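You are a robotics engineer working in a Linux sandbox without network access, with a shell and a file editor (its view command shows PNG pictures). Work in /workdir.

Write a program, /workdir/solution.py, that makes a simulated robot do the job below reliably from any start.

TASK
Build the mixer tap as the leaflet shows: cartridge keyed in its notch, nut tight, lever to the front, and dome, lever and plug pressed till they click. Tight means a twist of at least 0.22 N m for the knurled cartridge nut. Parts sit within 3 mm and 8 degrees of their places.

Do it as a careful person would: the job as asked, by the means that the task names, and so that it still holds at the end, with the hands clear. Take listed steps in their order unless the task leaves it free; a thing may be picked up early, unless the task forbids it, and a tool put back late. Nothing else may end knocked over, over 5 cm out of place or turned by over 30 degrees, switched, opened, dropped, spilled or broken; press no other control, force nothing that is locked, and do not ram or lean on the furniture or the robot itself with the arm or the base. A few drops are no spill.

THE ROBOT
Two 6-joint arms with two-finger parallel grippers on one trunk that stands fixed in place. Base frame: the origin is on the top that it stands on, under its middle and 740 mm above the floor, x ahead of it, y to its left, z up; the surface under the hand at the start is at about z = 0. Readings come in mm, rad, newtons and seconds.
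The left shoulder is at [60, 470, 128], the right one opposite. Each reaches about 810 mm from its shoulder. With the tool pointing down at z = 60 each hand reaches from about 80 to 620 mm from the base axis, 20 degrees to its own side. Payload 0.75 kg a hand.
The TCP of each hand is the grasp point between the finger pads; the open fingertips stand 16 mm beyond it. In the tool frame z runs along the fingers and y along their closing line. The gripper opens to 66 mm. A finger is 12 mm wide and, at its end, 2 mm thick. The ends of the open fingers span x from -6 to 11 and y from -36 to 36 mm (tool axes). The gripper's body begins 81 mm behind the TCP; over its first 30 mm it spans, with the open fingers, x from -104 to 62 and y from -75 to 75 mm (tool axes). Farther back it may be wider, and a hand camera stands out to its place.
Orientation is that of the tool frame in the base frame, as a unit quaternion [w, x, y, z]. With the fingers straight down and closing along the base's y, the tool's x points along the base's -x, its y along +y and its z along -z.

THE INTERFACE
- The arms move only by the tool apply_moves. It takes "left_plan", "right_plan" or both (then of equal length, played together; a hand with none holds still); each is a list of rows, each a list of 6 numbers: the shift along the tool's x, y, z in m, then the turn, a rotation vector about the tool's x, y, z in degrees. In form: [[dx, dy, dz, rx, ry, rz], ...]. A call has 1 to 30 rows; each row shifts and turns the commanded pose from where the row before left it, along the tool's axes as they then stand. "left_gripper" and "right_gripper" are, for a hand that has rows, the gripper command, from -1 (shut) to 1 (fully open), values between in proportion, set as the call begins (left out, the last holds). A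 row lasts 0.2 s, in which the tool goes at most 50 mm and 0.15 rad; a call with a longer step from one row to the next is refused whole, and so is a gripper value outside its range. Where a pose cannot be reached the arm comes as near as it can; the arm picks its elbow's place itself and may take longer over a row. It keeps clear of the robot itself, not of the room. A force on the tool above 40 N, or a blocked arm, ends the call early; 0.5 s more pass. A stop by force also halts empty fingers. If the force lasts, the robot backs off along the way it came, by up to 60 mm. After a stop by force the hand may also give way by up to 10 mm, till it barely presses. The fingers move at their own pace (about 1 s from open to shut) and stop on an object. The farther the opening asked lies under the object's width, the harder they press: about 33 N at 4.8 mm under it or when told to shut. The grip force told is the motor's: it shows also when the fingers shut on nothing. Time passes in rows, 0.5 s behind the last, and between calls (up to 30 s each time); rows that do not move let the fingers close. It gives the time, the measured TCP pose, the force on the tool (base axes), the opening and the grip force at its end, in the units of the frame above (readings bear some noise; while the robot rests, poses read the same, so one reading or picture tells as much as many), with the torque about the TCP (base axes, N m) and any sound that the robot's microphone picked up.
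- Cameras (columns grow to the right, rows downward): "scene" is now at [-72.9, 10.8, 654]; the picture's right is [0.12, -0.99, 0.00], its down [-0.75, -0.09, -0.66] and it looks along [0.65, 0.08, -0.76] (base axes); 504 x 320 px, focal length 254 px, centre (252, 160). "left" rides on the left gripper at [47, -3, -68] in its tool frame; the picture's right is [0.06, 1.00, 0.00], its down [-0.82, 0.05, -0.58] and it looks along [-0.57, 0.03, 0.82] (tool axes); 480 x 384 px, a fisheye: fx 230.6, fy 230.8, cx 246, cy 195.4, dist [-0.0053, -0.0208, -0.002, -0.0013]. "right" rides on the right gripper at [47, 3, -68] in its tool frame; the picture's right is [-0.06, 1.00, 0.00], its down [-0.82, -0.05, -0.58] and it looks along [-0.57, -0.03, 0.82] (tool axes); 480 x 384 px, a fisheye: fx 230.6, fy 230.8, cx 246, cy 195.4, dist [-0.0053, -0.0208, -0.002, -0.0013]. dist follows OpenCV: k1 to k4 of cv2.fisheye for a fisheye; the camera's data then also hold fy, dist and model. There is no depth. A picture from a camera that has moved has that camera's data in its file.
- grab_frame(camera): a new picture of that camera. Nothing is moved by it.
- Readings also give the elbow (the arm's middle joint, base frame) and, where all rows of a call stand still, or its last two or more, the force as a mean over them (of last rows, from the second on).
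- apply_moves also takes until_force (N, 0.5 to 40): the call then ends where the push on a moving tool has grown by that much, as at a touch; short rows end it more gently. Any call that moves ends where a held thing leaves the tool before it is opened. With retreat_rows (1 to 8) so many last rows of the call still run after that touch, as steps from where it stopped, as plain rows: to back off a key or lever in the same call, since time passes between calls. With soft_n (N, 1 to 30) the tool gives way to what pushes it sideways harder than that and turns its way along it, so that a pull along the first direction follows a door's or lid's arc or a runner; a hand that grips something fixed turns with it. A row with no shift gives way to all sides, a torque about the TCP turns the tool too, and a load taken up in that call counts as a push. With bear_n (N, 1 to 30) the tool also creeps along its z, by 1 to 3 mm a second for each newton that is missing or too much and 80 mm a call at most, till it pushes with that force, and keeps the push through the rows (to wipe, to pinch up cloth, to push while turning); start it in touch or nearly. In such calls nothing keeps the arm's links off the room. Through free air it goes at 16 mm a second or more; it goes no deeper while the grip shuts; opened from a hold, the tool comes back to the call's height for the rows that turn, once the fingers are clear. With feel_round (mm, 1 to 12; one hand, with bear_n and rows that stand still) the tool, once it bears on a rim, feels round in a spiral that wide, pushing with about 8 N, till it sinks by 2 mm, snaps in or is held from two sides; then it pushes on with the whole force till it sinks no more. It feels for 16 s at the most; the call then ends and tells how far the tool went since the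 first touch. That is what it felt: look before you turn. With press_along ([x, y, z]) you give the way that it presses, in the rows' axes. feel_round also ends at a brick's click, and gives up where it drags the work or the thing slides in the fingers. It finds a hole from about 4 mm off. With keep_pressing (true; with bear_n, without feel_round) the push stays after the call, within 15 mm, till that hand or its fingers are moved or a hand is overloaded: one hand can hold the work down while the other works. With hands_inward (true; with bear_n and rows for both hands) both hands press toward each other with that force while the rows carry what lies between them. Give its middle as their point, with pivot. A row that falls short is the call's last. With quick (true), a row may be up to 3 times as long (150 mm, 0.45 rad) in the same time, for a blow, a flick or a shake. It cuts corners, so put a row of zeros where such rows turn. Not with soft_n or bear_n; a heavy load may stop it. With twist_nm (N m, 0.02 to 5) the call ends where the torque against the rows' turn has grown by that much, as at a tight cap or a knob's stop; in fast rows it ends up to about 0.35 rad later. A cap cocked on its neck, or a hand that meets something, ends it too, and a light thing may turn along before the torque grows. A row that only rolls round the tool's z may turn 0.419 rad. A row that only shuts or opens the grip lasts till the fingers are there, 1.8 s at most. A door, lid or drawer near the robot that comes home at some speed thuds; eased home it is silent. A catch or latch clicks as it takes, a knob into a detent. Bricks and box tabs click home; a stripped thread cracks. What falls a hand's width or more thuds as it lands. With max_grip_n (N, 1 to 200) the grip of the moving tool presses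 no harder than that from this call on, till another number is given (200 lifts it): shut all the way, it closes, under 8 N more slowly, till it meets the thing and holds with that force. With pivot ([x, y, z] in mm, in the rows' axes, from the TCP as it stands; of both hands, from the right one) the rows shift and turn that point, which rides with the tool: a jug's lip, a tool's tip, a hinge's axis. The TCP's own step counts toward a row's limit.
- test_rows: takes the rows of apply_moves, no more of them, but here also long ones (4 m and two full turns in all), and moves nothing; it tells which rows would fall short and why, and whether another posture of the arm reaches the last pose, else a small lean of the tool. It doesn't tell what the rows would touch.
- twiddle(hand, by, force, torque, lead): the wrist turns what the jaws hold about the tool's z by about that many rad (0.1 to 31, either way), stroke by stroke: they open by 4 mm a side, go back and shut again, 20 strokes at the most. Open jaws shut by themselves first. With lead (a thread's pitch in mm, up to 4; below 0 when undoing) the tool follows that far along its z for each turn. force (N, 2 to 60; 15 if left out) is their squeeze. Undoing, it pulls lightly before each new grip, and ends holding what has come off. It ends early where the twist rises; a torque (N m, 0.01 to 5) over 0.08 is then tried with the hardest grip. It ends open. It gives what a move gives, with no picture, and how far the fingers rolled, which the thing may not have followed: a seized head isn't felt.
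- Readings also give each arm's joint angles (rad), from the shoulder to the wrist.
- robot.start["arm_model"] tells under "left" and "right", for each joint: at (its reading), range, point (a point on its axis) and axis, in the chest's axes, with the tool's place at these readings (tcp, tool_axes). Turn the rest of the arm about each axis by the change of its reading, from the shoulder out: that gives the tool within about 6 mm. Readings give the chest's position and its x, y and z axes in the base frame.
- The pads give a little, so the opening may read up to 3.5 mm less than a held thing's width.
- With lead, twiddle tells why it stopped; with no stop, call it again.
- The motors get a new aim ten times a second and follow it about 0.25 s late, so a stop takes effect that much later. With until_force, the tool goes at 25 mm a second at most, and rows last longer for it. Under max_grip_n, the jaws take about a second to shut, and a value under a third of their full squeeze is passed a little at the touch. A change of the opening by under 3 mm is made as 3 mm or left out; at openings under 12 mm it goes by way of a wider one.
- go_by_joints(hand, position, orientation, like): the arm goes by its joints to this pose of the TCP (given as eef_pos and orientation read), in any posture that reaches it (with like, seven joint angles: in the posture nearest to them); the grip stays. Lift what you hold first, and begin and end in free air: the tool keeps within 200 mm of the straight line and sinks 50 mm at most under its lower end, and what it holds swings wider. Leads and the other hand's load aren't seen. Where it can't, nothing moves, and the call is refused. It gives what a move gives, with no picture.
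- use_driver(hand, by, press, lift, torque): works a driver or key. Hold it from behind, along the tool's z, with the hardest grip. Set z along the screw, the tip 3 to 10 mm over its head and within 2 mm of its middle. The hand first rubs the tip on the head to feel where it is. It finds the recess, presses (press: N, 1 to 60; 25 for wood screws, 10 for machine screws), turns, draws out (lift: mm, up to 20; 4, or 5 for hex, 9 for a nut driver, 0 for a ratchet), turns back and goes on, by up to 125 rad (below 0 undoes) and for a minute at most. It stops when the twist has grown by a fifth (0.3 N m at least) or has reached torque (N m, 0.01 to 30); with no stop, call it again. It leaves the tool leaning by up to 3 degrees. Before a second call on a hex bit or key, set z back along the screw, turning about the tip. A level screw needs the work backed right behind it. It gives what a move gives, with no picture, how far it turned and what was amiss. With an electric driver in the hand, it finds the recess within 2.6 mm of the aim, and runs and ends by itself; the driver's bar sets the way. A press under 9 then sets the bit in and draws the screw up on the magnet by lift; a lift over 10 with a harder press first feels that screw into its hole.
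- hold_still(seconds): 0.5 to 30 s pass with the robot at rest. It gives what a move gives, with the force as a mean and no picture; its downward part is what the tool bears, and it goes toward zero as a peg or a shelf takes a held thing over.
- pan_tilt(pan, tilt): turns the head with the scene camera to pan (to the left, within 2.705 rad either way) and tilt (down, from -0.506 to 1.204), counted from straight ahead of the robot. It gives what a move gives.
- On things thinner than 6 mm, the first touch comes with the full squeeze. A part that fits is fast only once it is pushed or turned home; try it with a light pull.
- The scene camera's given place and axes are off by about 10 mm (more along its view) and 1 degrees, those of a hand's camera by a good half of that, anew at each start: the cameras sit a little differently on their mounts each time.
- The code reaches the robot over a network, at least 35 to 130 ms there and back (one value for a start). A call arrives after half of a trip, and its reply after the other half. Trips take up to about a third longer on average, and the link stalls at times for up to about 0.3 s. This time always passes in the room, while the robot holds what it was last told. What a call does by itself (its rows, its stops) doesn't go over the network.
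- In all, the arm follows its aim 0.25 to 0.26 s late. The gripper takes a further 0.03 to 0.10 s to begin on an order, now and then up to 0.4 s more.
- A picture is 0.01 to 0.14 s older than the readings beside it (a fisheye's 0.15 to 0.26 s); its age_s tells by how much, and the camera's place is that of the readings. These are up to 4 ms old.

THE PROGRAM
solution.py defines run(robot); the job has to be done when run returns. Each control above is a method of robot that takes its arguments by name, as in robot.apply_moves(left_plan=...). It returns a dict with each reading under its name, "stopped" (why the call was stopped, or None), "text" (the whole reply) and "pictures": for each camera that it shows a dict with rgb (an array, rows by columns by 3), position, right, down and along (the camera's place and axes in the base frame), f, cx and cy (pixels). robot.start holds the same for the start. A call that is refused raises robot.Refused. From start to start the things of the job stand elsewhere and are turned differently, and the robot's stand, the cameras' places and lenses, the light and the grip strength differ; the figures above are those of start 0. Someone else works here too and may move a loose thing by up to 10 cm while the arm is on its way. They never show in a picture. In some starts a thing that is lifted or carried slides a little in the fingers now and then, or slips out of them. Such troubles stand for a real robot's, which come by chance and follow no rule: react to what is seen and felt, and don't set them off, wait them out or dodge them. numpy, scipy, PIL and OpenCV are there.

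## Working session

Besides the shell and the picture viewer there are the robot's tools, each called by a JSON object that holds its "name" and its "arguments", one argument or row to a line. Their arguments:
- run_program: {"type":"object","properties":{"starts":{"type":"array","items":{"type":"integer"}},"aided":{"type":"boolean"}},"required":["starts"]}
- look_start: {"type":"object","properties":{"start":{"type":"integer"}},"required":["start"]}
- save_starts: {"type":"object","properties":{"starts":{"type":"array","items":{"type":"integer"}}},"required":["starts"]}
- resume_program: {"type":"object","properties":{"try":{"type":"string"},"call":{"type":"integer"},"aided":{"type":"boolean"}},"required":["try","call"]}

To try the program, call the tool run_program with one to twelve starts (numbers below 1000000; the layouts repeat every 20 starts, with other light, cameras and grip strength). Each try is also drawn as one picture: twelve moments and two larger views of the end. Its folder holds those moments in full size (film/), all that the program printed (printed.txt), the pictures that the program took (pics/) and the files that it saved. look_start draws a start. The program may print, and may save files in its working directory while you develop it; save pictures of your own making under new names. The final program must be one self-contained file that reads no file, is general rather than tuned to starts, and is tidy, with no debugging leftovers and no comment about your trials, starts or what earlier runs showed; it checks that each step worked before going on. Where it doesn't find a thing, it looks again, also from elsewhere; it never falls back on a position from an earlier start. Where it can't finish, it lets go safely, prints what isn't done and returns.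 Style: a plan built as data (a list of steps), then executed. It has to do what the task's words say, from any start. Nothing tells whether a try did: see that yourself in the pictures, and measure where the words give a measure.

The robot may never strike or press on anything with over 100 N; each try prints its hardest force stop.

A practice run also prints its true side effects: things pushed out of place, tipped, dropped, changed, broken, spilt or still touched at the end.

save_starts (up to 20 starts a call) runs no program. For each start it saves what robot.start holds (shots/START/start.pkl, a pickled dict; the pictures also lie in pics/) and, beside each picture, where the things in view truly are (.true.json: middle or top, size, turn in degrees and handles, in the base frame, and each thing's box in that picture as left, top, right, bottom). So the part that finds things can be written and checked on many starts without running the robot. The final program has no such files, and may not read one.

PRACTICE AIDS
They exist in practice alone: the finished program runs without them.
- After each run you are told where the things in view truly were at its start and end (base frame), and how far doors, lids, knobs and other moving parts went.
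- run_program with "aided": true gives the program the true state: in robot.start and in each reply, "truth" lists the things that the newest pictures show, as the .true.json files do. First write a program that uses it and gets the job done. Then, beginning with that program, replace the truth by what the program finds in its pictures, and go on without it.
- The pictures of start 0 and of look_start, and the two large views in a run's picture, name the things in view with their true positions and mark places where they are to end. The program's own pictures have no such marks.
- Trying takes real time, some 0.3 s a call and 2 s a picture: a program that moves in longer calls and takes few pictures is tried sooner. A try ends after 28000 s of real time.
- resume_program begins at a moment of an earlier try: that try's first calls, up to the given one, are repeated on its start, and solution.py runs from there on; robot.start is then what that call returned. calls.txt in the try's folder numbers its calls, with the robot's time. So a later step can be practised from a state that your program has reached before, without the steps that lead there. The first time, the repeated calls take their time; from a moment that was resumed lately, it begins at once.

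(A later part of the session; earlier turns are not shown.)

{"name": "run_program", "arguments": {
  "starts": [1,4,6,11,12,17],
  "aided": true
}}

```text
start 1: the program ran to its end; ended at 1476 s after 811 calls; force stops 0; side effects: none; picture: runs/031_start1/film.png
truly, at the start (base frame, mm): black base ring middle [245.0, 145.0, 26.0], turned -90.0 degrees; white slide ring middle [245.0, 240.0, 23.0], turned -90.0 degrees; white slide ring middle [330.0, 200.0, 23.0], turned -90.0 degrees; swivel spout middle [420.0, 187.0, 60.0], turned 90.0 degrees; blue tap cartridge middle [244.0, -116.0, 47.0], turned -55.0 degrees; knurled cartridge nut middle [227.0, -204.0, 22.0], turned 39.0 degrees; chrome dome middle [330.0, -125.0, 35.0], turned -90.0 degrees; tap lever middle [420.0, -93.0, 37.0], turned 0.0 degrees; red lever plug middle [330.0, -215.0, 19.0], turned -90.0 degrees; tap body middle [275.0, 10.0, 68.0], turned -90.0 degrees; tap parts board middle [330.0, 10.0, 28.0], turned -90.0 degrees; mixer tap leaflet middle [602.0, 69.0, 133.0], turned -94.0 degrees; folded blue t-shirt middle [391.0, -447.0, 29.0], turned -89.0 degrees; folded blue t-shirt middle [397.0, -443.0, 9.0], turned -91.0 degrees; blue work t-shirt middle [378.0, 479.0, 54.0], its own corners (two of the hem, then the upper outer ends) [[467.0, 449.0, 2.0], [418.0, 468.0, 1.0], [481.0, 540.0, 16.0], [451.0, 522.0, 5.0]], the middle of its top edge [349.0, 484.0, 98.0], 10% lying open
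truly, at the end (base frame, mm): black base ring middle [274.0, 8.0, 30.0], turned -96.0 degrees; white slide ring middle [274.0, 8.0, 95.0], turned -134.0 degrees; white slide ring middle [274.0, 8.0, 39.0], turned -104.0 degrees; swivel spout middle [222.0, 58.0, 83.0], turned 137.0 degrees; blue tap cartridge middle [272.0, 8.0, 127.0], turned -90.0 degrees; knurled cartridge nut middle [274.0, 8.0, 130.0], turned -56.0 degrees; chrome dome middle [329.0, -126.0, 35.0], turned -90.0 degrees; tap lever middle [425.0, -94.0, 34.0], turned 9.0 degrees; red lever plug middle [329.0, -216.0, 19.0], turned -90.0 degrees; blue work t-shirt middle [378.0, 479.0, 54.0], its own corners (two of the hem, then the upper outer ends) [[467.0, 449.0, 2.0], [418.0, 468.0, 1.0], [481.0, 540.0, 16.0], [451.0, 522.0, 5.0]], the middle of its top edge [349.0, 484.0, 98.0], 10% lying open; folded blue t-shirt middle [391.0, -447.0, 29.0], turned -89.0 degrees; folded blue t-shirt middle [397.0, -443.0, 9.0], turned -91.0 degrees; tap body middle [274.0, 8.0, 68.0], turned -90.0 degrees; tap parts board middle [329.0, 9.0, 28.0], turned -90.0 degrees
white ring: the white ring is not in the hand as it should be
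white ring: the white ring is not in the hand as it should be
nut: the nut does not come tight
nut: the nut does not come tight
nut: the nut does not come tight
Stopped: the nut could not be fitted. Not done: nut, dome, lever, plug, pointing the spout

start 4: the program ran to its end; ended at 872 s after 702 calls; force stops 2, the hardest at 41 N; side effects: none; picture: runs/031_start4/film.png
truly, at the start (base frame, mm): black base ring middle [245.0, 95.0, 26.0], turned -90.0 degrees; white slide ring middle [245.0, 190.0, 23.0], turned -90.0 degrees; white slide ring middle [330.0, 150.0, 23.0], turned -90.0 degrees; swivel spout middle [420.0, 137.0, 60.0], turned 90.0 degrees; blue tap cartridge middle [233.0, -144.0, 47.0], turned -167.0 degrees; knurled cartridge nut middle [245.0, -260.0, 22.0], turned -90.0 degrees; chrome dome middle [320.0, -158.0, 35.0], turned -52.0 degrees; tap lever middle [420.0, -143.0, 37.0], turned 0.0 degrees; red lever plug middle [335.0, -246.0, 19.0], turned 59.0 degrees; tap body middle [275.0, -40.0, 68.0], turned -90.0 degrees; tap parts board middle [330.0, -40.0, 28.0], turned -90.0 degrees; mixer tap leaflet middle [640.0, -6.0, 133.0], turned -88.0 degrees; folded blue t-shirt middle [391.0, -497.0, 29.0], turned -89.0 degrees; folded blue t-shirt middle [397.0, -493.0, 9.0], turned -91.0 degrees; blue work t-shirt middle [378.0, 429.0, 54.0], its own corners (two of the hem, then the upper outer ends) [[467.0, 399.0, 2.0], [418.0, 418.0, 1.0], [481.0, 490.0, 16.0], [451.0, 472.0, 5.0]], the middle of its top edge [348.0, 434.0, 98.0], 10% lying open
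truly, at the end (base frame, mm): black base ring middle [275.0, -39.0, 30.0], turned -92.0 degrees; white slide ring middle [275.0, -39.0, 95.0], turned -103.0 degrees; white slide ring middle [275.0, -40.0, 39.0], turned -105.0 degrees; swivel spout middle [224.0, 11.0, 84.0], turned 136.0 degrees; chrome dome middle [275.0, -39.0, 122.0], turned -28.0 degrees; tap lever middle [239.0, -38.0, 167.0], turned -91.0 degrees; red lever plug middle [276.0, -38.0, 173.0], turned 83.0 degrees; blue work t-shirt middle [378.0, 429.0, 54.0], its own corners (two of the hem, then the upper outer ends) [[467.0, 399.0, 2.0], [418.0, 418.0, 1.0], [481.0, 490.0, 16.0], [451.0, 472.0, 5.0]], the middle of its top edge [348.0, 434.0, 98.0], 10% lying open; folded blue t-shirt middle [391.0, -497.0, 29.0], turned -89.0 degrees; folded blue t-shirt middle [397.0, -493.0, 9.0], turned -91.0 degrees; tap body middle [275.0, -39.0, 68.0], turned -90.0 degrees; tap parts board middle [330.0, -40.0, 28.0], turned -90.0 degrees
white ring: the white ring is not on the tap
dome: the dome does not go on
plug: the plug does not sit in its place
plug: the plug has not clicked
plug: the plug has not clicked
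Stopped: the plug could not be fitted. Not done: plug, pointing the spout

start 6: the program ran to its end; ended at 373 s after 231 calls; force stops 0; side effects: none; picture: runs/031_start6/film.png
truly, at the start (base frame, mm): black base ring middle [245.0, 145.0, 26.0], turned -90.0 degrees; white slide ring middle [245.0, 240.0, 23.0], turned -90.0 degrees; white slide ring middle [330.0, 200.0, 23.0], turned -90.0 degrees; swivel spout middle [425.0, 219.0, 52.0], turned -103.0 degrees; blue tap cartridge middle [244.0, -116.0, 47.0], turned -55.0 degrees; knurled cartridge nut middle [252.0, -218.0, 22.0], turned -166.0 degrees; chrome dome middle [330.0, -125.0, 35.0], turned -90.0 degrees; tap lever middle [420.0, -93.0, 38.0], turned 0.0 degrees; red lever plug middle [330.0, -215.0, 19.0], turned -90.0 degrees; tap body middle [275.0, 10.0, 68.0], turned -90.0 degrees; tap parts board middle [330.0, 10.0, 28.0], turned -90.0 degrees; mixer tap leaflet middle [615.0, -27.0, 133.0], turned -92.0 degrees; folded blue t-shirt middle [391.0, -447.0, 29.0], turned -89.0 degrees; blue work t-shirt middle [378.0, 479.0, 54.0], its own corners (two of the hem, then the upper outer ends) [[467.0, 449.0, 2.0], [418.0, 468.0, 1.0], [481.0, 540.0, 16.0], [451.0, 522.0, 5.0]], the middle of its top edge [349.0, 484.0, 98.0], 10% lying open; folded blue t-shirt middle [397.0, -443.0, 9.0], turned -91.0 degrees
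truly, at the end (base frame, mm): black base ring middle [275.0, 10.0, 30.0], turned -96.0 degrees; white slide ring middle [245.0, 240.0, 23.0], turned -90.0 degrees; white slide ring middle [275.0, 10.0, 39.0], turned -116.0 degrees; swivel spout middle [385.0, 94.0, 37.0], turned -46.0 degrees; blue tap cartridge middle [244.0, -116.0, 47.0], turned -55.0 degrees; knurled cartridge nut middle [252.0, -218.0, 22.0], turned -166.0 degrees; chrome dome middle [330.0, -125.0, 35.0], turned -90.0 degrees; tap lever middle [420.0, -93.0, 37.0], turned 0.0 degrees; red lever plug middle [330.0, -215.0, 19.0], turned -90.0 degrees; blue work t-shirt middle [378.0, 479.0, 54.0], its own corners (two of the hem, then the upper outer ends) [[467.0, 449.0, 2.0], [418.0, 468.0, 1.0], [481.0, 540.0, 16.0], [451.0, 522.0, 5.0]], the middle of its top edge [349.0, 484.0, 98.0], 10% lying open; folded blue t-shirt middle [391.0, -447.0, 29.0], turned -89.0 degrees; folded blue t-shirt middle [397.0, -443.0, 9.0], turned -91.0 degrees; tap body middle [275.0, 10.0, 68.0], turned -90.0 degrees; tap parts board middle [330.0, 10.0, 28.0], turned -90.0 degrees
spout: the spout is no longer where it was
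spout: a pose is out of reach
spout: the spout is nowhere to be seen
Stopped: the spout could not be fitted. Not done: spout, white ring, cartridge, nut, dome, lever, plug, pointing the spout

start 11: the program ran to its end; ended at 1259 s after 625 calls; force stops 0; side effects: none; picture: runs/031_start11/film.png
truly, at the start (base frame, mm): black base ring middle [245.0, 145.0, 26.0], turned -90.0 degrees; white slide ring middle [245.0, 240.0, 23.0], turned -90.0 degrees; white slide ring middle [330.0, 200.0, 23.0], turned -90.0 degrees; swivel spout middle [420.0, 187.0, 60.0], turned 90.0 degrees; blue tap cartridge middle [244.0, -116.0, 47.0], turned -55.0 degrees; knurled cartridge nut middle [245.0, -210.0, 22.0], turned -90.0 degrees; chrome dome middle [330.0, -125.0, 35.0], turned -90.0 degrees; tap lever middle [440.0, -57.0, 31.0], turned 157.0 degrees; red lever plug middle [330.0, -215.0, 19.0], turned -90.0 degrees; tap body middle [275.0, 10.0, 68.0], turned -90.0 degrees; tap parts board middle [330.0, 10.0, 28.0], turned -90.0 degrees; mixer tap leaflet middle [653.0, 28.0, 133.0], turned -94.0 degrees; blue work t-shirt middle [378.0, 479.0, 54.0], its own corners (two of the hem, then the upper outer ends) [[467.0, 449.0, 2.0], [418.0, 468.0, 1.0], [481.0, 540.0, 16.0], [451.0, 522.0, 5.0]], the middle of its top edge [349.0, 484.0, 98.0], 10% lying open; folded blue t-shirt middle [391.0, -447.0, 29.0], turned -89.0 degrees; folded blue t-shirt middle [397.0, -443.0, 9.0], turned -91.0 degrees
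truly, at the end (base frame, mm): black base ring middle [274.0, 8.0, 30.0], turned -97.0 degrees; white slide ring middle [274.0, 8.0, 95.0], turned -105.0 degrees; white slide ring middle [275.0, 8.0, 39.0], turned -105.0 degrees; swivel spout middle [222.0, 58.0, 83.0], turned 137.0 degrees; blue tap cartridge middle [272.0, 9.0, 127.0], turned -90.0 degrees; knurled cartridge nut middle [274.0, 8.0, 130.0], turned 136.0 degrees; chrome dome middle [330.0, -126.0, 35.0], turned -90.0 degrees; tap lever middle [440.0, -57.0, 31.0], turned 157.0 degrees; red lever plug middle [330.0, -216.0, 19.0], turned -90.0 degrees; blue work t-shirt middle [378.0, 479.0, 54.0], its own corners (two of the hem, then the upper outer ends) [[467.0, 449.0, 2.0], [418.0, 468.0, 1.0], [481.0, 540.0, 16.0], [451.0, 522.0, 5.0]], the middle of its top edge [349.0, 484.0, 98.0], 10% lying open; folded blue t-shirt middle [391.0, -447.0, 29.0], turned -89.0 degrees; folded blue t-shirt middle [397.0, -443.0, 9.0], turned -91.0 degrees; tap body middle [274.0, 9.0, 68.0], turned -90.0 degrees; tap parts board middle [330.0, 9.0, 28.0], turned -90.0 degrees
nut: the nut does not come tight
nut: the nut does not come tight
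nut: the nut does not come tight
Stopped: the nut could not be fitted. Not done: nut, dome, lever, plug, pointing the spout

start 12: the program crashed; ended at 189 s after 170 calls; force stops 0; side effects: none; picture: runs/031_start12/film.png
truly, at the start (base frame, mm): black base ring middle [245.0, 195.0, 26.0], turned -90.0 degrees; white slide ring middle [245.0, 290.0, 23.0], turned -90.0 degrees; white slide ring middle [330.0, 250.0, 23.0], turned -90.0 degrees; swivel spout middle [420.0, 237.0, 60.0], turned 90.0 degrees; blue tap cartridge middle [244.0, -66.0, 47.0], turned -55.0 degrees; knurled cartridge nut middle [245.0, -160.0, 22.0], turned -90.0 degrees; chrome dome middle [330.0, -75.0, 35.0], turned -90.0 degrees; tap lever middle [420.0, -43.0, 37.0], turned 0.0 degrees; red lever plug middle [336.0, -159.0, 19.0], turned 77.0 degrees; tap body middle [275.0, 60.0, 68.0], turned -90.0 degrees; tap parts board middle [330.0, 60.0, 28.0], turned -90.0 degrees; mixer tap leaflet middle [591.0, 21.0, 133.0], turned -95.0 degrees; folded blue t-shirt middle [391.0, -397.0, 29.0], turned -89.0 degrees; folded blue t-shirt middle [397.0, -393.0, 9.0], turned -91.0 degrees; blue work t-shirt middle [378.0, 529.0, 54.0], its own corners (two of the hem, then the upper outer ends) [[467.0, 499.0, 2.0], [418.0, 518.0, 1.0], [481.0, 590.0, 16.0], [451.0, 572.0, 5.0]], the middle of its top edge [349.0, 534.0, 98.0], 10% lying open
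truly, at the end (base frame, mm): black base ring middle [275.0, 60.0, 30.0], turned -103.0 degrees; white slide ring middle [275.0, 60.0, 95.0], turned -114.0 degrees; white slide ring middle [275.0, 60.0, 39.0], turned -113.0 degrees; swivel spout middle [223.0, 109.0, 83.0], turned 136.0 degrees; blue tap cartridge middle [244.0, -66.0, 47.0], turned -55.0 degrees; knurled cartridge nut middle [245.0, -160.0, 22.0], turned -90.0 degrees; chrome dome middle [330.0, -75.0, 35.0], turned -90.0 degrees; tap lever middle [420.0, -43.0, 36.0], turned 0.0 degrees; red lever plug middle [336.0, -159.0, 19.0], turned 77.0 degrees; tap body middle [275.0, 60.0, 68.0], turned -90.0 degrees; tap parts board middle [330.0, 60.0, 28.0], turned -90.0 degrees; folded blue t-shirt middle [391.0, -397.0, 29.0], turned -89.0 degrees; folded blue t-shirt middle [397.0, -393.0, 9.0], turned -91.0 degrees; mixer tap leaflet middle [591.0, 21.0, 133.0], turned -95.0 degrees
white ring: the white ring is not on the tap
white ring: 1.003030303030303 is not a number from -1 to 1
white ring: 1.003030303030303 is not a number from -1 to 1
Stopped: the white ring could not be fitted. Not done: white ring, cartridge, nut, dome, lever, plug, pointing the spout
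Traceback (most recent call last):
  File "/workdir/dev/core.py", line 1513, in run
    job.clear_hands((steps or PLAN)[0])
    ~~~~~~~~~~~~~~~^^^^^^^^^^^^^^^^^^^^
  File "/workdir/dev/core.py", line 1265, in clear_hands
    arm.set_grip(0 if arm.load is not None else arm.width, max_grip_n=200)
    ~~~~~~~~~~~~^^^^^^^^^^^^^^^^^^^^^^^^^^^^^^^^^^^^^^^^^^^^^^^^^^^^^^^^^^
  File "/workdir/dev/core.py", line 526, in set_grip
    self.play([], rests=1, **{self.side + "_gripper": float(2 * width / OPEN - 1)}, **options)
    ~~~~~~~~~^^^^^^^^^^^^^^^^^^^^^^^^^^^^^^^^^^^^^^^^^^^^^^^^^^^^^^^^^^^^^^^^^^^^^^^^^^^^^^^^^
  File "/workdir/dev/core.py", line 439, in play
    self.read(self.robot.apply_moves(**{self.side + "_plan": batch}, **options))
              ~~~~~~~~~~~~~~~~~~~~~~^^^^^^^^^^^^^^^^^^^^^^^^^^^^^^^^^^^^^^^^^^^
  File "/workdir/dev/harness.py", line 16, in call
    r=t(**kw)
Refused: 1.003030303030303 is not a number from -1 to 1

start 17: the program ran to its end; ended at 225 s after 162 calls; force stops 0; side effects: none; picture: runs/031_start17/film.png
truly, at the start (base frame, mm): black base ring middle [245.0, 145.0, 26.0], turned -90.0 degrees; white slide ring middle [245.0, 240.0, 23.0], turned -90.0 degrees; white slide ring middle [330.0, 200.0, 23.0], turned -90.0 degrees; swivel spout middle [434.0, 164.0, 57.0], turned -103.0 degrees; blue tap cartridge middle [244.0, -116.0, 47.0], turned -55.0 degrees; knurled cartridge nut middle [245.0, -210.0, 22.0], turned -90.0 degrees; chrome dome middle [348.0, -133.0, 35.0], turned -180.0 degrees; tap lever middle [420.0, -93.0, 37.0], turned 0.0 degrees; red lever plug middle [330.0, -215.0, 19.0], turned -90.0 degrees; tap body middle [275.0, 10.0, 68.0], turned -90.0 degrees; tap parts board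 middle [330.0, 10.0, 28.0], turned -90.0 degrees; mixer tap leaflet middle [613.0, -8.0, 133.0], turned -90.0 degrees; folded blue t-shirt middle [391.0, -447.0, 29.0], turned -89.0 degrees; folded blue t-shirt middle [397.0, -443.0, 9.0], turned -91.0 degrees; blue work t-shirt middle [378.0, 479.0, 54.0], its own corners (two of the hem, then the upper outer ends) [[467.0, 449.0, 2.0], [418.0, 468.0, 1.0], [481.0, 540.0, 16.0], [451.0, 522.0, 5.0]], the middle of its top edge [349.0, 484.0, 98.0], 10% lying open
truly, at the end (base frame, mm): black base ring middle [275.0, 10.0, 30.0], turned -96.0 degrees; white slide ring middle [245.0, 240.0, 23.0], turned -90.0 degrees; white slide ring middle [330.0, 200.0, 23.0], turned -90.0 degrees; swivel spout middle [434.0, 165.0, 57.0], turned -103.0 degrees; blue tap cartridge middle [244.0, -116.0, 47.0], turned -55.0 degrees; knurled cartridge nut middle [245.0, -210.0, 22.0], turned -90.0 degrees; chrome dome middle [348.0, -133.0, 35.0], turned -180.0 degrees; tap lever middle [420.0, -93.0, 37.0], turned 0.0 degrees; red lever plug middle [330.0, -215.0, 19.0], turned -90.0 degrees; blue work t-shirt middle [378.0, 479.0, 54.0], its own corners (two of the hem, then the upper outer ends) [[467.0, 449.0, 2.0], [418.0, 468.0, 1.0], [481.0, 540.0, 16.0], [451.0, 522.0, 5.0]], the middle of its top edge [349.0, 484.0, 98.0], 10% lying open; folded blue t-shirt middle [391.0, -447.0, 29.0], turned -89.0 degrees; folded blue t-shirt middle [397.0, -443.0, 9.0], turned -91.0 degrees; tap body middle [275.0, 10.0, 68.0], turned -90.0 degrees; tap parts board middle [330.0, 10.0, 28.0], turned -90.0 degrees
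white ring: the white ring is no longer where it was
white ring: the white ring is no longer where it was
white ring: the white ring is no longer where it was
Stopped: the white ring could not be fitted. Not done: white ring, spout, white ring, cartridge, nut, dome, lever, plug, pointing the spout
```

```bash
cd /workdir/runs; echo "== 17"; grep -v "survey\|route\|found" 031_start17/log.txt | cut -c1-175 | grep -B6 -A2 TROUBLE | head -40; echo "== 6"; grep -v "survey\|route" 031_start6/log.txt | cut -c1-175 | sed -n '/CHECKPOINT step2/,$p' | grep -v "found [^s]" | head -60
```

```text
== 17
[70 88s] look 22 check black ring (88, 0.67) [-0.08 -0.18 -0.17  0.03 -0.01  0.03]
[70 88s]    inspect black ring [ 0.06 -0.11 23.54] tilt 1.6 yaw -6.3 34 0.56 [0.53 0.4  0.32 0.25 0.34 0.34 0.2  0.21 0.22 0.16] | ERR [-0.1 -0.1 -0.5] tilt 0
[70 88s] CHECKPOINT step1 call 70
[70 88s] plan white ring left cost 0 room 29 end -16 hand yaw -50 lean 15
[74 95s] look 23 spot white ring (73, 0.81) [ 0.01  0.63  0.19 -0.11 -0.09 -0.03]
[74 95s]    spot [ 54.62 190.29  20.85] [ 0.2   0.47 -0.89  0.24  0.02 -0.42] 65 0.61 0.3 | ERR [-0.3  0.2  0.8] tilt 0
[74 95s] TROUBLE white ring the white ring is no longer where it was
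[109 137s] plan white ring left cost 0 room 31 end -16 hand yaw -50 lean 15
[115 155s] look 34 spot white ring (73, 0.81) [-0.01  0.09  0.15  0.05 -0.11  0.02]
[115 155s]    spot [ 54.88 190.14  20.08] [ 0.16  0.07 -1.05  0.43  0.18 -0.28] 64 0.61 0.3 | ERR [-0.1  0.1  0.1] tilt 0
[115 155s] TROUBLE white ring the white ring is no longer where it was
[149 198s] plan white ring left cost 0 room 31 end -16 hand yaw -50 lean 15
[155 215s] look 45 spot white ring (70, 0.81) [-0.11  0.1   0.33  0.07 -0.04  0.08]
[155 215s]    spot [ 54.97 190.44  20.35] [ 0.35 -0.13 -0.26  0.48  0.27 -0.08] 68 0.64 0.31 | ERR [-0.   0.4  0.3] tilt 0
[155 215s] TROUBLE white ring the white ring is no longer where it was
== 6
[97 126s] CHECKPOINT step2 call 97
[97 126s] plan spout left cost 11 room 9 end 135 hand yaw 57 lean 15
[101 134s] look 33 spot spout (16, 0.78) [-0.13  1.17  0.34 -0.09  0.03 -0.06]
[101 134s]    spot [165.42 280.51  13.07] [-0.08  0.03 -1.1   0.68  1.    0.26] 78 0.62 0.6 | ERR [-0.  -0.3 -0.8] tilt 3 dyaw 0
[103 136s] look 34 spot spout (19, 0.88) [ 0.01  0.1   0.02 -0.01 -0.01  0.02]
[103 136s]    spot [165.42 280.41  13.92] [-0.   -0.1   0.86  0.07 -0.77  0.42] 75 0.59 0.58 | ERR [-0.  -0.5 -0.2] tilt 3 dyaw 1
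[106 139s] look 35 spot spout False [ 0.01 -0.03 -0.   -0.01 -0.    0.  ]
[106 139s]    spot [165.54 279.9   13.96] [ 0.12 -0.51  0.04 -0.4   0.3  -0.02] 62 0.62 0.3 | ERR [ 0.3 -0.8  0.4] tilt 3 dyaw 1
[106 139s] TROUBLE spout the spout is no longer where it was
[141 186s] found spout [165.71 280.8   13.19] yaw -103 tilt 3.0 0.62
[141 186s] plan spout left cost 10 room 9 end 135 hand yaw 57 lean 15
[147 204s] look 46 spot spout (18, 0.86) [ 0.12  0.05 -0.01  0.05  0.01  0.03]
[147 204s]    spot [165.2  280.77  13.31] [-0.51 -0.03  0.12  0.47  0.39  0.22] 79 0.62 0.6 | ERR [-0.4  0.  -0.5] tilt 3 dyaw 0
[149 206s] look 47 spot spout (18, 0.84) [ 0.03  0.13  0.05 -0.    0.   -0.  ]
[149 206s]    spot [165.43 280.57  13.92] [ 0.23 -0.2   0.62  0.14 -0.65  0.47] 79 0.62 0.61 | ERR [ 0.  -0.4 -0.2] tilt 3 dyaw 1
[152 209s] look 48 spot spout False [-0.01 -0.03 -0.02 -0.    0.    0.  ]
[152 209s]    spot [165.42 280.17  14.17] [-0.01 -0.4   0.25 -0.62  0.32 -0.16] 61 0.62 0.36 | ERR [ 0.  -0.3  0.9] tilt 3 dyaw 1
[152 209s]    at [-0.44 -0.43  1.43 -0.77  0.17 -0.31]
[153 210s]    shut 57.5 32.7 [-0.58 -0.19  2.62 -0.91  0.46 -0.04]
[154 210s] look 49 hold spout False [-0.   -0.02 -0.01 -0.    0.    0.  ]
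[154 210s]    hold 57.5 [-0.09 -0.1   0.79  0.17  0.66 -0.23] 51 0.58 0.48 tilt 2.3 | ERR [ 0.6 -0.7  0. ] tilt 2 dyaw 1
[156 212s] look 50 hold spout False [-0.   -0.01 -0.01 -0.    0.    0.  ]
[156 212s]    hold 57.2 [-0.8   0.01  0.13 -0.37 -5.07 -0.48] 47 0.56 0.54 tilt 4.9 | ERR [ 0.4 -0.8  0.6] tilt 5 dyaw 0
[158 213s] look 51 hold spout False [-0.   -0.01 -0.   -0.    0.    0.  ]
[158 213s]    hold 57.2 [-2.48  0.59  0.8  -1.15 -8.88 -0.46] 57 0.62 0.58 tilt 9.2 | ERR [-0.5  1.3  0.3] tilt 9 dyaw -0
[160 215s] look 52 hold spout (13, 0.97) [-0.01 -0.1  -0.02 -0.   -0.01  0.02]
[160 215s]    hold 57.0 [ -2.09  -0.26  -0.69  -1.04 -13.07   1.87] 63 0.64 0.62 tilt 13.3 | ERR [-5.8  1.2 -0.3] tilt 13 dyaw -5
[162 217s] look 53 hold spout (22, 0.75) [ 0.02 -0.1   0.04 -0.01  0.    0.02]
[162 217s]    hold 55.9 [ -3.52  -0.18   0.53   1.2  -18.24  -0.96] 56 0.54 0.52 tilt 18.3 | ERR [-11.9   1.6  -1.3] tilt 18 dyaw -10
[162 217s] TROUBLE spout a pose is out of reach
[201 274s]    inspect spout [-0.17  0.26 35.59] tilt 0.3 yaw 133.9 236 0.34 [0.28 0.23 0.13 0.13 0.1  0.12 0.11 0.14] | ERR [-159.4  -32.8   41.4] tilt 20 dyaw 180
[201 274s]    inspect spout [-0.14  0.31 35.57] tilt 0.3 yaw 146.7 240 0.36 [0.3  0.24 0.13 0.12 0.1  0.11 0.1  0.13] | ERR [-169.4  -44.9   41.3] tilt 20 dyaw -167
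[201 274s]    inspect spout [-0.22  0.7  37.03] tilt 1.9 yaw 162.4 236 0.36 [0.29 0.24 0.12 0.12 0.1  0.11 0.09 0.13] | ERR [-177.9  -63.3   43.2] tilt 20 dyaw -152
[201 274s]    inspect spout [-0.11  0.29 35.47] tilt 0.3 yaw 179.6 230 0.35 [0.29 0.24 0.12 0.12 0.12 0.11 0.09 0.12] | ERR [-181.2  -83.4   40.8] tilt 20 dyaw -134
[225 335s]    inspect spout [-0.23  0.16 37.5 ] tilt 1.1 yaw 133.8 308 0.32 [0.27 0.24 0.11 0.12 0.1  0.1  0.09 0.12] | ERR [-159.4  -31.7   41.9] tilt 20 dyaw 180
[225 335s]    inspect spout [-0.12  0.34 35.45] tilt 0.3 yaw 146.8 312 0.34 [0.28 0.23 0.12 0.11 0.08 0.1  0.09 0.11] | ERR [-169.6  -45.    41. ] tilt 20 dyaw -167
[225 335s]    inspect spout [-0.34  0.27 37.73] tilt 1.0 yaw 164.3 295 0.33 [0.27 0.23 0.11 0.11 0.09 0.1  0.09 0.1 ] | ERR [-178.7  -63.8   42.9] tilt 20 dyaw -150
[225 335s]    inspect spout [-0.06  0.33 35.46] tilt 0.4 yaw 178.8 306 0.34 [0.29 0.23 0.11 0.12 0.1  0.1  0.09 0.11] | ERR [-181.3  -82.4   40.5] tilt 20 dyaw -135
[225 335s] TROUBLE spout the spout is nowhere to be seen
```

```bash
cd /workdir/runs; echo "== 1"; grep -v "survey\|route\|found\| look " 031_start1/log.txt | cut -c1-175 | grep -B3 -A1 "TROUBLE white" | head -30;  grep -v "survey\|route\|found\| look " 031_start1/log.txt | cut -c1-185 | sed -n '/CHECKPOINT step5/,/TROUBLE/p' | tail -32; echo "== 12"; grep -v "survey\|route\|found" 031_start12/log.txt | cut -c1-175 | grep -B6 -m1 TROUBLE
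```

```text
== 1
[193 229s]     down 120 [  0.04   0.08 120.97] tilt 0.2 yaw -14.9 F [-0.18 -1.2   2.2 ] w 56.1
[194 230s]     down 114 [ -0.02   0.24 114.47] tilt 0.2 yaw -14.9 F [ 0.42 -1.19  3.3 ] w 56.1
[195 230s]    hold 56.1 [ 0.26  0.01  0.24  0.26 -0.38 -0.12] 35 0.54 0.29 tilt 0.2 | ERR [0.4 1.  1.1] tilt 1
[195 230s] TROUBLE white ring the white ring is not in the hand as it should be
[232 282s] plan white ring left cost 0 room 32 end -15 hand yaw -50 lean 15
--
[252 311s]    at [-1.76  1.76 -5.57  0.32  0.8  -0.27]
[253 313s]    shut 8.2 33.4 [-7.19 -7.56  2.13 -0.62  0.04 -1.47]
[254 313s]    hold 8.2 [  7.09  -0.86 -11.98   0.01  24.36  -0.01] 10 0.21 0.1 tilt 24.4 | ERR [ 1.2 16.  10.2] tilt 0
[254 313s] TROUBLE white ring the white ring is not in the hand as it should be
[292 362s] plan white ring left cost 0 room 22 end -15 hand yaw -50 lean 15
[414 510s]    axis cartridge [-0.28 -1.06 92.53] 20 0.43
[417 513s]    hold 48.7 [-0.11  0.04  0.11 -0.19 -0.1   0.04] 51 0.6 0.58 tilt 0.3 | ERR [ 1.6 -0.5  1.2] tilt 1
[417 513s]    axis cartridge [-0.41 -1.35 91.59] 21 0.44
[418 514s]     over [ -0.09  -0.52 147.31] tilt 0.1 yaw 8.2 F [ 4.11 10.18  1.5 ] w 48.7
[419 515s]     down 134 [  1.25   0.43 136.25] tilt 0.4 yaw 8.2 F [2.45 7.85 1.1 ] w 48.7
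[420 516s]     down 126 [ -0.05   0.91 126.31] tilt 0.5 yaw 8.2 F [2.48 6.55 1.2 ] w 48.7
[421 516s]    hold 48.7 [ 0.5  -0.05 -0.67  1.39  2.27 -0.57] 38 0.59 0.57 tilt 2.3 | ERR [0.3 0.5 1.3] tilt 1
[422 518s]     down 120 [  0.67   0.62 121.27] tilt 0.5 yaw 8.8 F [ 2.9  10.76  2.2 ] w 48.9
[425 521s]    inspect nut [  0.22  -0.97 121.44] tilt 0.1 yaw 8.9 42 0.66 [0.63 0.62 0.2  0.15] | ERR [1.2 0.  0.9] tilt 0
[431 532s]    axis cartridge [ 0.49 -0.96 92.19] 39 0.56
[437 544s]    >> apply_moves {'twist_nm': 0.3} stopped in row 3 (left hand): the torque grew by the amount asked; the commanded pose is now the measured one | stopped in row 3 (left han
[437 544s]    stroke 0 False -2.6980001655708934 48.3 [ 3.36 -8.34  5.7 ] [0.03, 0.15, 0.02] [  1.83  -2.33 140.66] | ERR [1.2 0.  0.9] tilt 0
[438 545s]    tighten 0.021999832083332116 -2.6999999976542255 [0.11, 0.22, -0.07]
[439 546s]    tighten 0.02099996920978997 -2.6790001347806833 [0.12, 0.21, -0.08]
[440 548s]    tighten 0.016999918185793828 -2.655000083756687 [-0.18, -0.14, -0.03]
[441 549s]    tighten 0.013999968139524643 -2.632000133710418 [0.18, 0.11, 0.0]
[442 550s]    tighten 0.014999823723480077 -2.6129999892943734 [0.16, 0.11, -0.02]
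[443 551s]    tighten 0.020999692890922184 -2.5989998584618155 [0.2, 0.06, -0.01]
[444 552s]    tighten 0.015999908286008058 -2.5740000738569013 [0.07, 0.13, 0.02]
[445 554s]    tighten 0.018999907164126473 -2.5570000727350197 [0.13, 0.15, -0.01]
[446 555s]    tighten 0.01299973685665412 -2.5309999024275474 [0.09, 0.14, -0.04]
[447 556s]    tighten 0.020999757249260842 -2.518999922820154 [0.04, -0.03, -0.05]
[460 589s]    stroke 1 True 2.683000017653298 48.7 [ 0.74  0.09 -0.15] [-0.14, -0.05, 0.0] [ -0.01  -0.84 140.51] | ERR [ 1.2 -1.  -0.1] tilt 1
[469 617s]    stroke 2 True 2.680999977899173 48.3 [-0.33  1.88  2.52] [0.13, 0.06, -0.04] [  0.33  -0.63 138.29] | ERR [1.2 0.  0.9] tilt 0
[479 647s]    stroke 3 True 2.681000051873517 47.9 [-0.99  1.62 -0.66] [0.07, 0.13, -0.02] [  1.13  -2.89 141.49] | ERR [ 0.2  1.  -3.1] tilt 1
[488 676s]    stroke 4 True 2.6810000258546123 49.1 [ 2.14 -4.01 -0.25] [-0.05, 0.01, 0.0] [  0.13  -0.49 137.56] | ERR [ 1.2  1.  -0.1] tilt 1
[499 707s]    stroke 5 True 2.673999952723259 47.9 [ 2.06 -4.01  4.42] [0.19, 0.2, -0.05] [  0.55  -0.37 134.13] | ERR [1.2 0.  0.9] tilt 0
[512 741s]    stroke 6 True 2.6629999630124086 49.4 [-2.67  4.45  3.86] [0.21, 0.25, -0.09] [  0.98  -1.78 133.75] | ERR [1.2 1.  0.9] tilt 0
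[523 773s]    stroke 7 True 2.6700000708390865 47.9 [-0.3   0.86  0.06] [0.13, 0.04, 0.0] [  0.83  -0.35 137.08] | ERR [ 1.2  1.  -1.1] tilt 1
[533 802s]    stroke 8 True 2.657999962256362 49.1 [ 3.3 -6.6  7.8] [0.19, 0.14, -0.05] [  0.47  -0.55 135.97] | ERR [1.2 0.  0.9] tilt 0
[537 807s]    inspect nut [  0.81   0.1  121.49] tilt 1.5 yaw 8.7 33 0.6 [0.57 0.53 0.28 0.25] | ERR [2.  1.3 1. ] tilt 0
[537 807s] TROUBLE nut the nut does not come tight
== 12
[158 181s]    hold 56.0 [ 0.45  0.06 -0.26  0.26  0.71 -0.1 ] 49 0.64 0.62 tilt 0.4 | ERR [ 0.2  0.  -0.3] tilt 1
[159 182s]     down 106 [  0.3    0.3  108.88] tilt 0.4 yaw -21.4 F [ 2.2 -3.6  3.4] w 56.0
[160 183s]     again 106 [  0.11   0.15 106.8 ] tilt 0.2 yaw -21.4 F [ 1.9 -2.6  2.7] w 56.0
[161 184s]     down 99 [  0.24   0.19 101.11] tilt 0.4 yaw -21.5 F [ 2.3 -3.8  3.3] w 56.0
[164 186s] look 54 check white ring (75, 0.66) [ 0.01 -0.11 -0.03  0.01  0.    0.01]
[164 186s]    inspect white ring [-0.99  0.91 93.13] tilt 0.1 yaw -21.6 37 0.6 [0.28 0.28 0.12 0.12] | ERR [-1.   0.9  1.1] tilt 1
[164 186s] TROUBLE white ring the white ring is not on the tap
```

```bash
cd /workdir; ls; wc -l src/*.py; cat dev/build.sh; cat solution.py; cat src/a_geom.py src/b_view.py
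```

```text
dev
old
pics
runs
shots
solution.py
src
start0
  102 src/a_geom.py
  184 src/b_view.py
  312 src/c_arm.py
   47 src/d_parts.py
  235 src/e_kinds.py
  229 src/f_job.py
  403 src/g_build.py
 1512 total
#!/bin/bash
cd /workdir
(echo "from harness import Spy, save"; cat src/[a-z]_*.py) > dev/core.py
python -m pyflakes dev/core.py 2>/dev/null; python -c "import sys;sys.path.insert(0,'dev');import core"
import sys; sys.path.insert(0,'/workdir/dev')
from core import run
from collections import namedtuple
from itertools import product

import cv2
import numpy as np

UP = np.array([0.0, 0.0, 1.0])


class Trouble(Exception):
    """A step did not work out as planned."""


# ------------------------------------------------------------------ geometry
# Poses are 4 x 4 matrices in mm. Unless said otherwise they are given in the board
# frame: origin on the table under the tap body, x to the back, y to the left, z up.

def unit(v):
    return v / (np.linalg.norm(v, axis=-1, keepdims=True) + 1e-12)


def wrap(degrees):
    return (degrees + 180) % 360 - 180


def rotation(degrees):
    return cv2.Rodrigues(np.radians(np.asarray(degrees, float)))[0]


def rotation_vector(R):
    skew = np.array([R[2, 1] - R[1, 2], R[0, 2] - R[2, 0], R[1, 0] - R[0, 1]]) / 2
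    sine, cosine = np.linalg.norm(skew), (np.trace(R) - 1) / 2
    if cosine < -0.99:
        return np.degrees(cv2.Rodrigues(np.ascontiguousarray(R))[0].ravel())
    return unit(skew) * np.degrees(np.arctan2(sine, cosine))


def pose(place=(0, 0, 0), turn=(0, 0, 0)):
    T = np.eye(4)
    T[:3, :3] = turn if np.ndim(turn) == 2 else rotation(turn)
    T[:3, 3] = place
    return T


def upright(x, y, z, yaw=0.0):
    return pose((x, y, z), (0, 0, yaw))


def hand_pose(place, yaw, lean):
    """Fingers down and leaning towards yaw, the way that the hand's camera looks."""
    return pose(place, rotation((0, 0, yaw)) @ rotation((0, -lean, 0)) @ np.diag([-1.0, 1, -1]))


def inverse(T):
    return pose(-T[:3, :3].T @ T[:3, 3], T[:3, :3].T)


def carry(T, points):
    """Points moved by a pose, or by each of an array of poses."""
    shift = T[:3, 3] if T.ndim == 2 else T[:, None, :3, 3]
    return np.asarray(points, float) @ np.swapaxes(T[..., :3, :3], -1, -2) + shift


def nudged(T, step):
    """T shifted by step[:3] (mm) and turned about its own origin by step[3:] (degrees)."""
    return pose(T[:3, 3] + step[:3], rotation(step[3:]) @ T[:3, :3])


def raised(T, height):
    return pose(T[:3, 3] + UP * height, T[:3, :3])


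def difference(A, B):
    """The step that nudges B into A."""
    return np.r_[A[:3, 3] - B[:3, 3], rotation_vector(A[:3, :3] @ B[:3, :3].T)]


def yaw_of(T):
    return np.degrees(np.arctan2(T[1, 0], T[0, 0]))


def tilt_of(T):
    return np.degrees(np.arccos(np.clip(T[2, 2], -1, 1)))


def heading(degrees):
    a = np.radians(degrees)
    return np.stack([np.cos(a), np.sin(a), 0 * a], -1)


def grid(*axes):
    return np.stack(np.meshgrid(*axes, indexing="ij"), -1).reshape(-1, len(axes))


def span(half, step):
    return np.arange(-(half // step), half // step + 1) * step


def slopes(function, size):
    """Value and Jacobian at zero of a function of a vector."""
    value = function(np.zeros(size))
    return value, np.stack([function(1e-3 * e) - value for e in np.eye(size)], -1) / 1e-3


# ------------------------------------------------------------------ outlines
# An outline is an array of edge samples. Each row holds a point, the edge's direction,
# the direction across the edge, and how the colour changes in that direction.

LIGHTER = np.full(3, 0.58)
WARMER = np.array([1.06, 0.0, -1.06])
REDDER = np.array([1.2, -1.2, 0.0])
BESIDE_WHITE = np.array([0.2, -0.4, -1.0])
PLAINER = np.array([-0.4, 0.3, 1.1])
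DARKER, COOLER, CHANGED = -LIGHTER, -WARMER, np.zeros(3)


def line(a, b, across, change, count):
    a, b = np.array(a, float), np.array(b, float)
    points = a + (b - a) * ((np.arange(count) + 0.5) / count)[:, None]
    return np.hstack([points, np.tile(np.r_[unit(b - a), across, change], (count, 1))])


def circle(radius, z, change, count, start=0.0, end=360.0):
    out = heading(start + (end - start) * (np.arange(count) + 0.5) / count)
    return np.hstack([radius * out + z * UP, np.cross(UP, out), out, np.tile(change, (count, 1))])


def sides(radius, low, high, change, count, eye):
    """The two edges of an upright cylinder as seen from eye."""
    towards = np.degrees(np.arctan2(eye[1], eye[0]))
    half = np.degrees(np.arccos(min(radius / (np.hypot(*eye[:2]) + 1e-9), 1)))
    return np.vstack([line(radius * out + low * UP, radius * out + high * UP, out, change, count)
                      for out in heading(np.array([towards - half, towards + half]))])


def placed(T, outline):
    """An outline moved by a pose, or by each of an array of poses."""
    points, turn = carry(T, outline[:, :3]), np.swapaxes(T[..., :3, :3], -1, -2)
    return np.concatenate([points, outline[:, 3:6] @ turn, outline[:, 6:9] @ turn, outline[:, 9:] + 0 * points], -1)


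def drum(radius, low, high):
    """Corner points of a cylinder."""
    rim = radius * heading(np.arange(0.0, 360, 15))
    return np.vstack([rim + low * UP, rim + high * UP])


# ------------------------------------------------------------------ pictures

def pick(image, pixels):
    """Image values at an array of pixel places; zero outside the image."""
    flat = pixels.reshape(-1, 2).astype(np.float32)
    count = len(flat)
    flat = np.vstack([flat, np.zeros((1024 - count % 1024, 2), np.float32)]).reshape(-1, 1024, 2)
    values = cv2.remap(image, flat, None, cv2.INTER_LINEAR)
    return values.reshape(-1, *image.shape[2:])[:count].reshape(pixels.shape[:-1] + image.shape[2:])


def response(step, change):
    """How strongly colour steps go the way that an outline expects."""
    return np.where(np.any(change, -1), (step * change).sum(-1), 0.6 * np.linalg.norm(step, axis=-1))


class View:
    """A picture, its lens, the camera's pose and the pixels that nothing hides."""

    def __init__(self, picture):
        self.rgb = cv2.GaussianBlur(np.asarray(picture["rgb"], np.float32), (0, 0), 0.6)
        self.focal = np.array([picture["f"], picture.get("fy", picture["f"])])
        self.centre = np.array([picture["cx"], picture["cy"]]) - 0.5
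        self.fisheye = picture.get("dist")
        axes = np.array([picture["right"], picture["down"], picture["along"]]).T
        left, _, right = np.linalg.svd(axes)
        self.camera = pose(picture["position"], left @ right)
        self.blurred, self.white, self.registered = {}, self.rgb.mean((0, 1)) + 4, False
        rows, columns = np.indices(self.rgb.shape[:2])
        self.clear = np.zeros(rows.shape, np.float32)
        self.clear[3:-3, 3:-3] = 1
        if self.fisheye is not None:
            self.clear[np.hypot(columns - self.centre[0], rows - self.centre[1]) > self.focal[0]] = 0

    def pixels(self, points):
        """Pixel places of points that are given in the camera's frame."""
        off_axis = np.hypot(points[..., 0], points[..., 1]) + 1e-9
        angle = np.minimum(np.arctan2(off_axis, points[..., 2]), 1.5)
        if self.fisheye is None:
            radius = np.tan(angle)
        else:
            radius = angle * np.polyval([*self.fisheye[::-1], 1], angle * angle)
        return points[..., :2] * (radius / off_axis)[..., None] * self.focal + self.centre

    def seen(self, points):
        return self.pixels(carry(inverse(self.camera), points))

    def without(self, solids):
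        """The mask of clear pixels, less those that the given convex solids cover."""
        clear = self.clear.copy()
        for corners in solids:
            ahead = carry(inverse(self.camera), corners)
            ahead = ahead[ahead[:, 2] > 0]
            if len(ahead) > 2:
                cv2.fillConvexPoly(clear, cv2.convexHull(self.pixels(ahead).round().astype(np.int32)), 0)
        return clear

    def balance(self, points, clear):
        """Take the usual colour at these points as the measure of all colours."""
        places = self.seen(points)
        places = places[pick(clear, places) > 0.99]
        if len(places):
            self.white = np.median(pick(self.rgb, places), 0) + 4

    def tinted(self, points, tint, clear):
        """Which points show a colour within the bounds tint, and which are in sight."""
        places = self.seen(points)
        colours = np.log((pick(self.rgb, places) + 4) / self.white) @ [[1 / 3, 1, -0.5], [1 / 3, 0, 1], [1 / 3, -1, -0.5]]
        in_sight = pick(clear, places) > 0.99
        return ((colours > np.min(tint, 1)) & (colours < np.max(tint, 1))).all(-1) & in_sight, in_sight

    def project(self, outline):
        """Pixel places and outward normals of an outline given in the camera's frame."""
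        points = outline[..., :3]
        places = self.pixels(points)
        along = unit(self.pixels(points + 0.1 * outline[..., 3:6]) - places)
        normals = np.stack([along[..., 1], -along[..., 0]], -1)
        across = self.pixels(points + 0.1 * outline[..., 6:9]) - places
        return places, normals * np.sign((normals * across).sum(-1, keepdims=True))

    def match(self, outline, reach, clear):
        """For each sample: the best edge within reach pixels, its normal, whether there is
        one, and whether the sample is in sight."""
        places, normals = self.project(outline)
        offsets = span(reach + 2.5, 0.5)
        colours = pick(self.rgb, places[:, None] + offsets[:, None] * normals[:, None])
        steps, offsets = colours[:, 4:] - colours[:, :-4], offsets[2:-2]
        strength = response(steps, outline[:, None, 9:])
        peaks = (strength >= np.roll(strength, 1, 1)) & (strength > np.roll(strength, -1, 1))
        peaks &= (np.abs(offsets) <= reach + 0.5) & (strength > 9)
        best = (peaks * np.minimum(strength, 70) * np.exp(-(offsets / reach) ** 2)).argmax(1)
        # Colour is blurrier than brightness, so the whole step tells the edge's exact place.
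        size = np.linalg.norm(steps, axis=-1)
        near = np.abs(offsets - offsets[best][:, None]) <= 1
        top, rows = np.clip((size * near).argmax(1), 1, len(offsets) - 2), np.arange(len(best))
        before, at, after = size[rows, top - 1], size[rows, top], size[rows, top + 1]
        fine = np.clip((before - after) / np.minimum(before - 2 * at + after, -1e-6), -1, 1) / 4
        edges = places + (offsets[top] + fine)[:, None] * normals
        in_sight = pick(clear, places) > 0.99
        return edges, normals, peaks.any(1) & in_sight & (pick(clear, edges) > 0.99), in_sight

    def rate(self, outlines, blur, clear):
        """Edge support, from 0 to 1, for each of many outlines given in the camera's frame."""
        places, normals = self.project(outlines)
        if blur not in self.blurred:
            self.blurred[blur] = cv2.GaussianBlur(self.rgb, (0, 0), blur)
        soft = self.blurred[blur]
        steps = pick(soft, places + blur * normals) - pick(soft, places - blur * normals)
        weights = pick(clear, places)
        support = np.clip(response(steps, outlines[..., 9:]) / 25, -0.3, 1)
        return (support * weights).sum(-1) / (weights.sum(-1) + 0.2 * weights.shape[-1] + 1)


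Fit = namedtuple("Fit", "values spread hits share")


def fit_edges(sights, spread, reaches, start=None, noise=1.0):
    """Find the parameters that lay outlines on the edges in pictures.

    A sight is a view, its mask of clear pixels, and a function from the parameters to an
    outline in its camera's frame. The parameters lie around zero with covariance spread."""
    prior = np.linalg.inv(spread)
    values = np.zeros(len(spread)) if start is None else np.array(start, float)
    for reach in reaches:
        matches = [view.match(outline_at(values), reach, clear) for view, clear, outline_at in sights]
        edges, normals, found, in_sight = map(np.concatenate, zip(*matches))

        def misses(step):
            places = [view.pixels(outline_at(values + step)[:, :3]) for view, _, outline_at in sights]
            return ((np.vstack(places) - edges) * normals).sum(1)

        miss, slope = slopes(misses, len(values))
        for _ in range(4):
            weights = found / (1 + (3 * miss / reach) ** 2) / (noise * max(1, reach / 3)) ** 2
            information = slope.T @ (slope * weights[:, None]) + prior
            step = -np.linalg.solve(information, slope.T @ (weights * miss) + prior @ values)
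            values, miss = values + step, miss + slope @ step
    hits = (found * np.exp(-miss ** 2)).sum()
    return Fit(values, np.linalg.inv(information), hits, hits / max(in_sight.sum(), 1))
```

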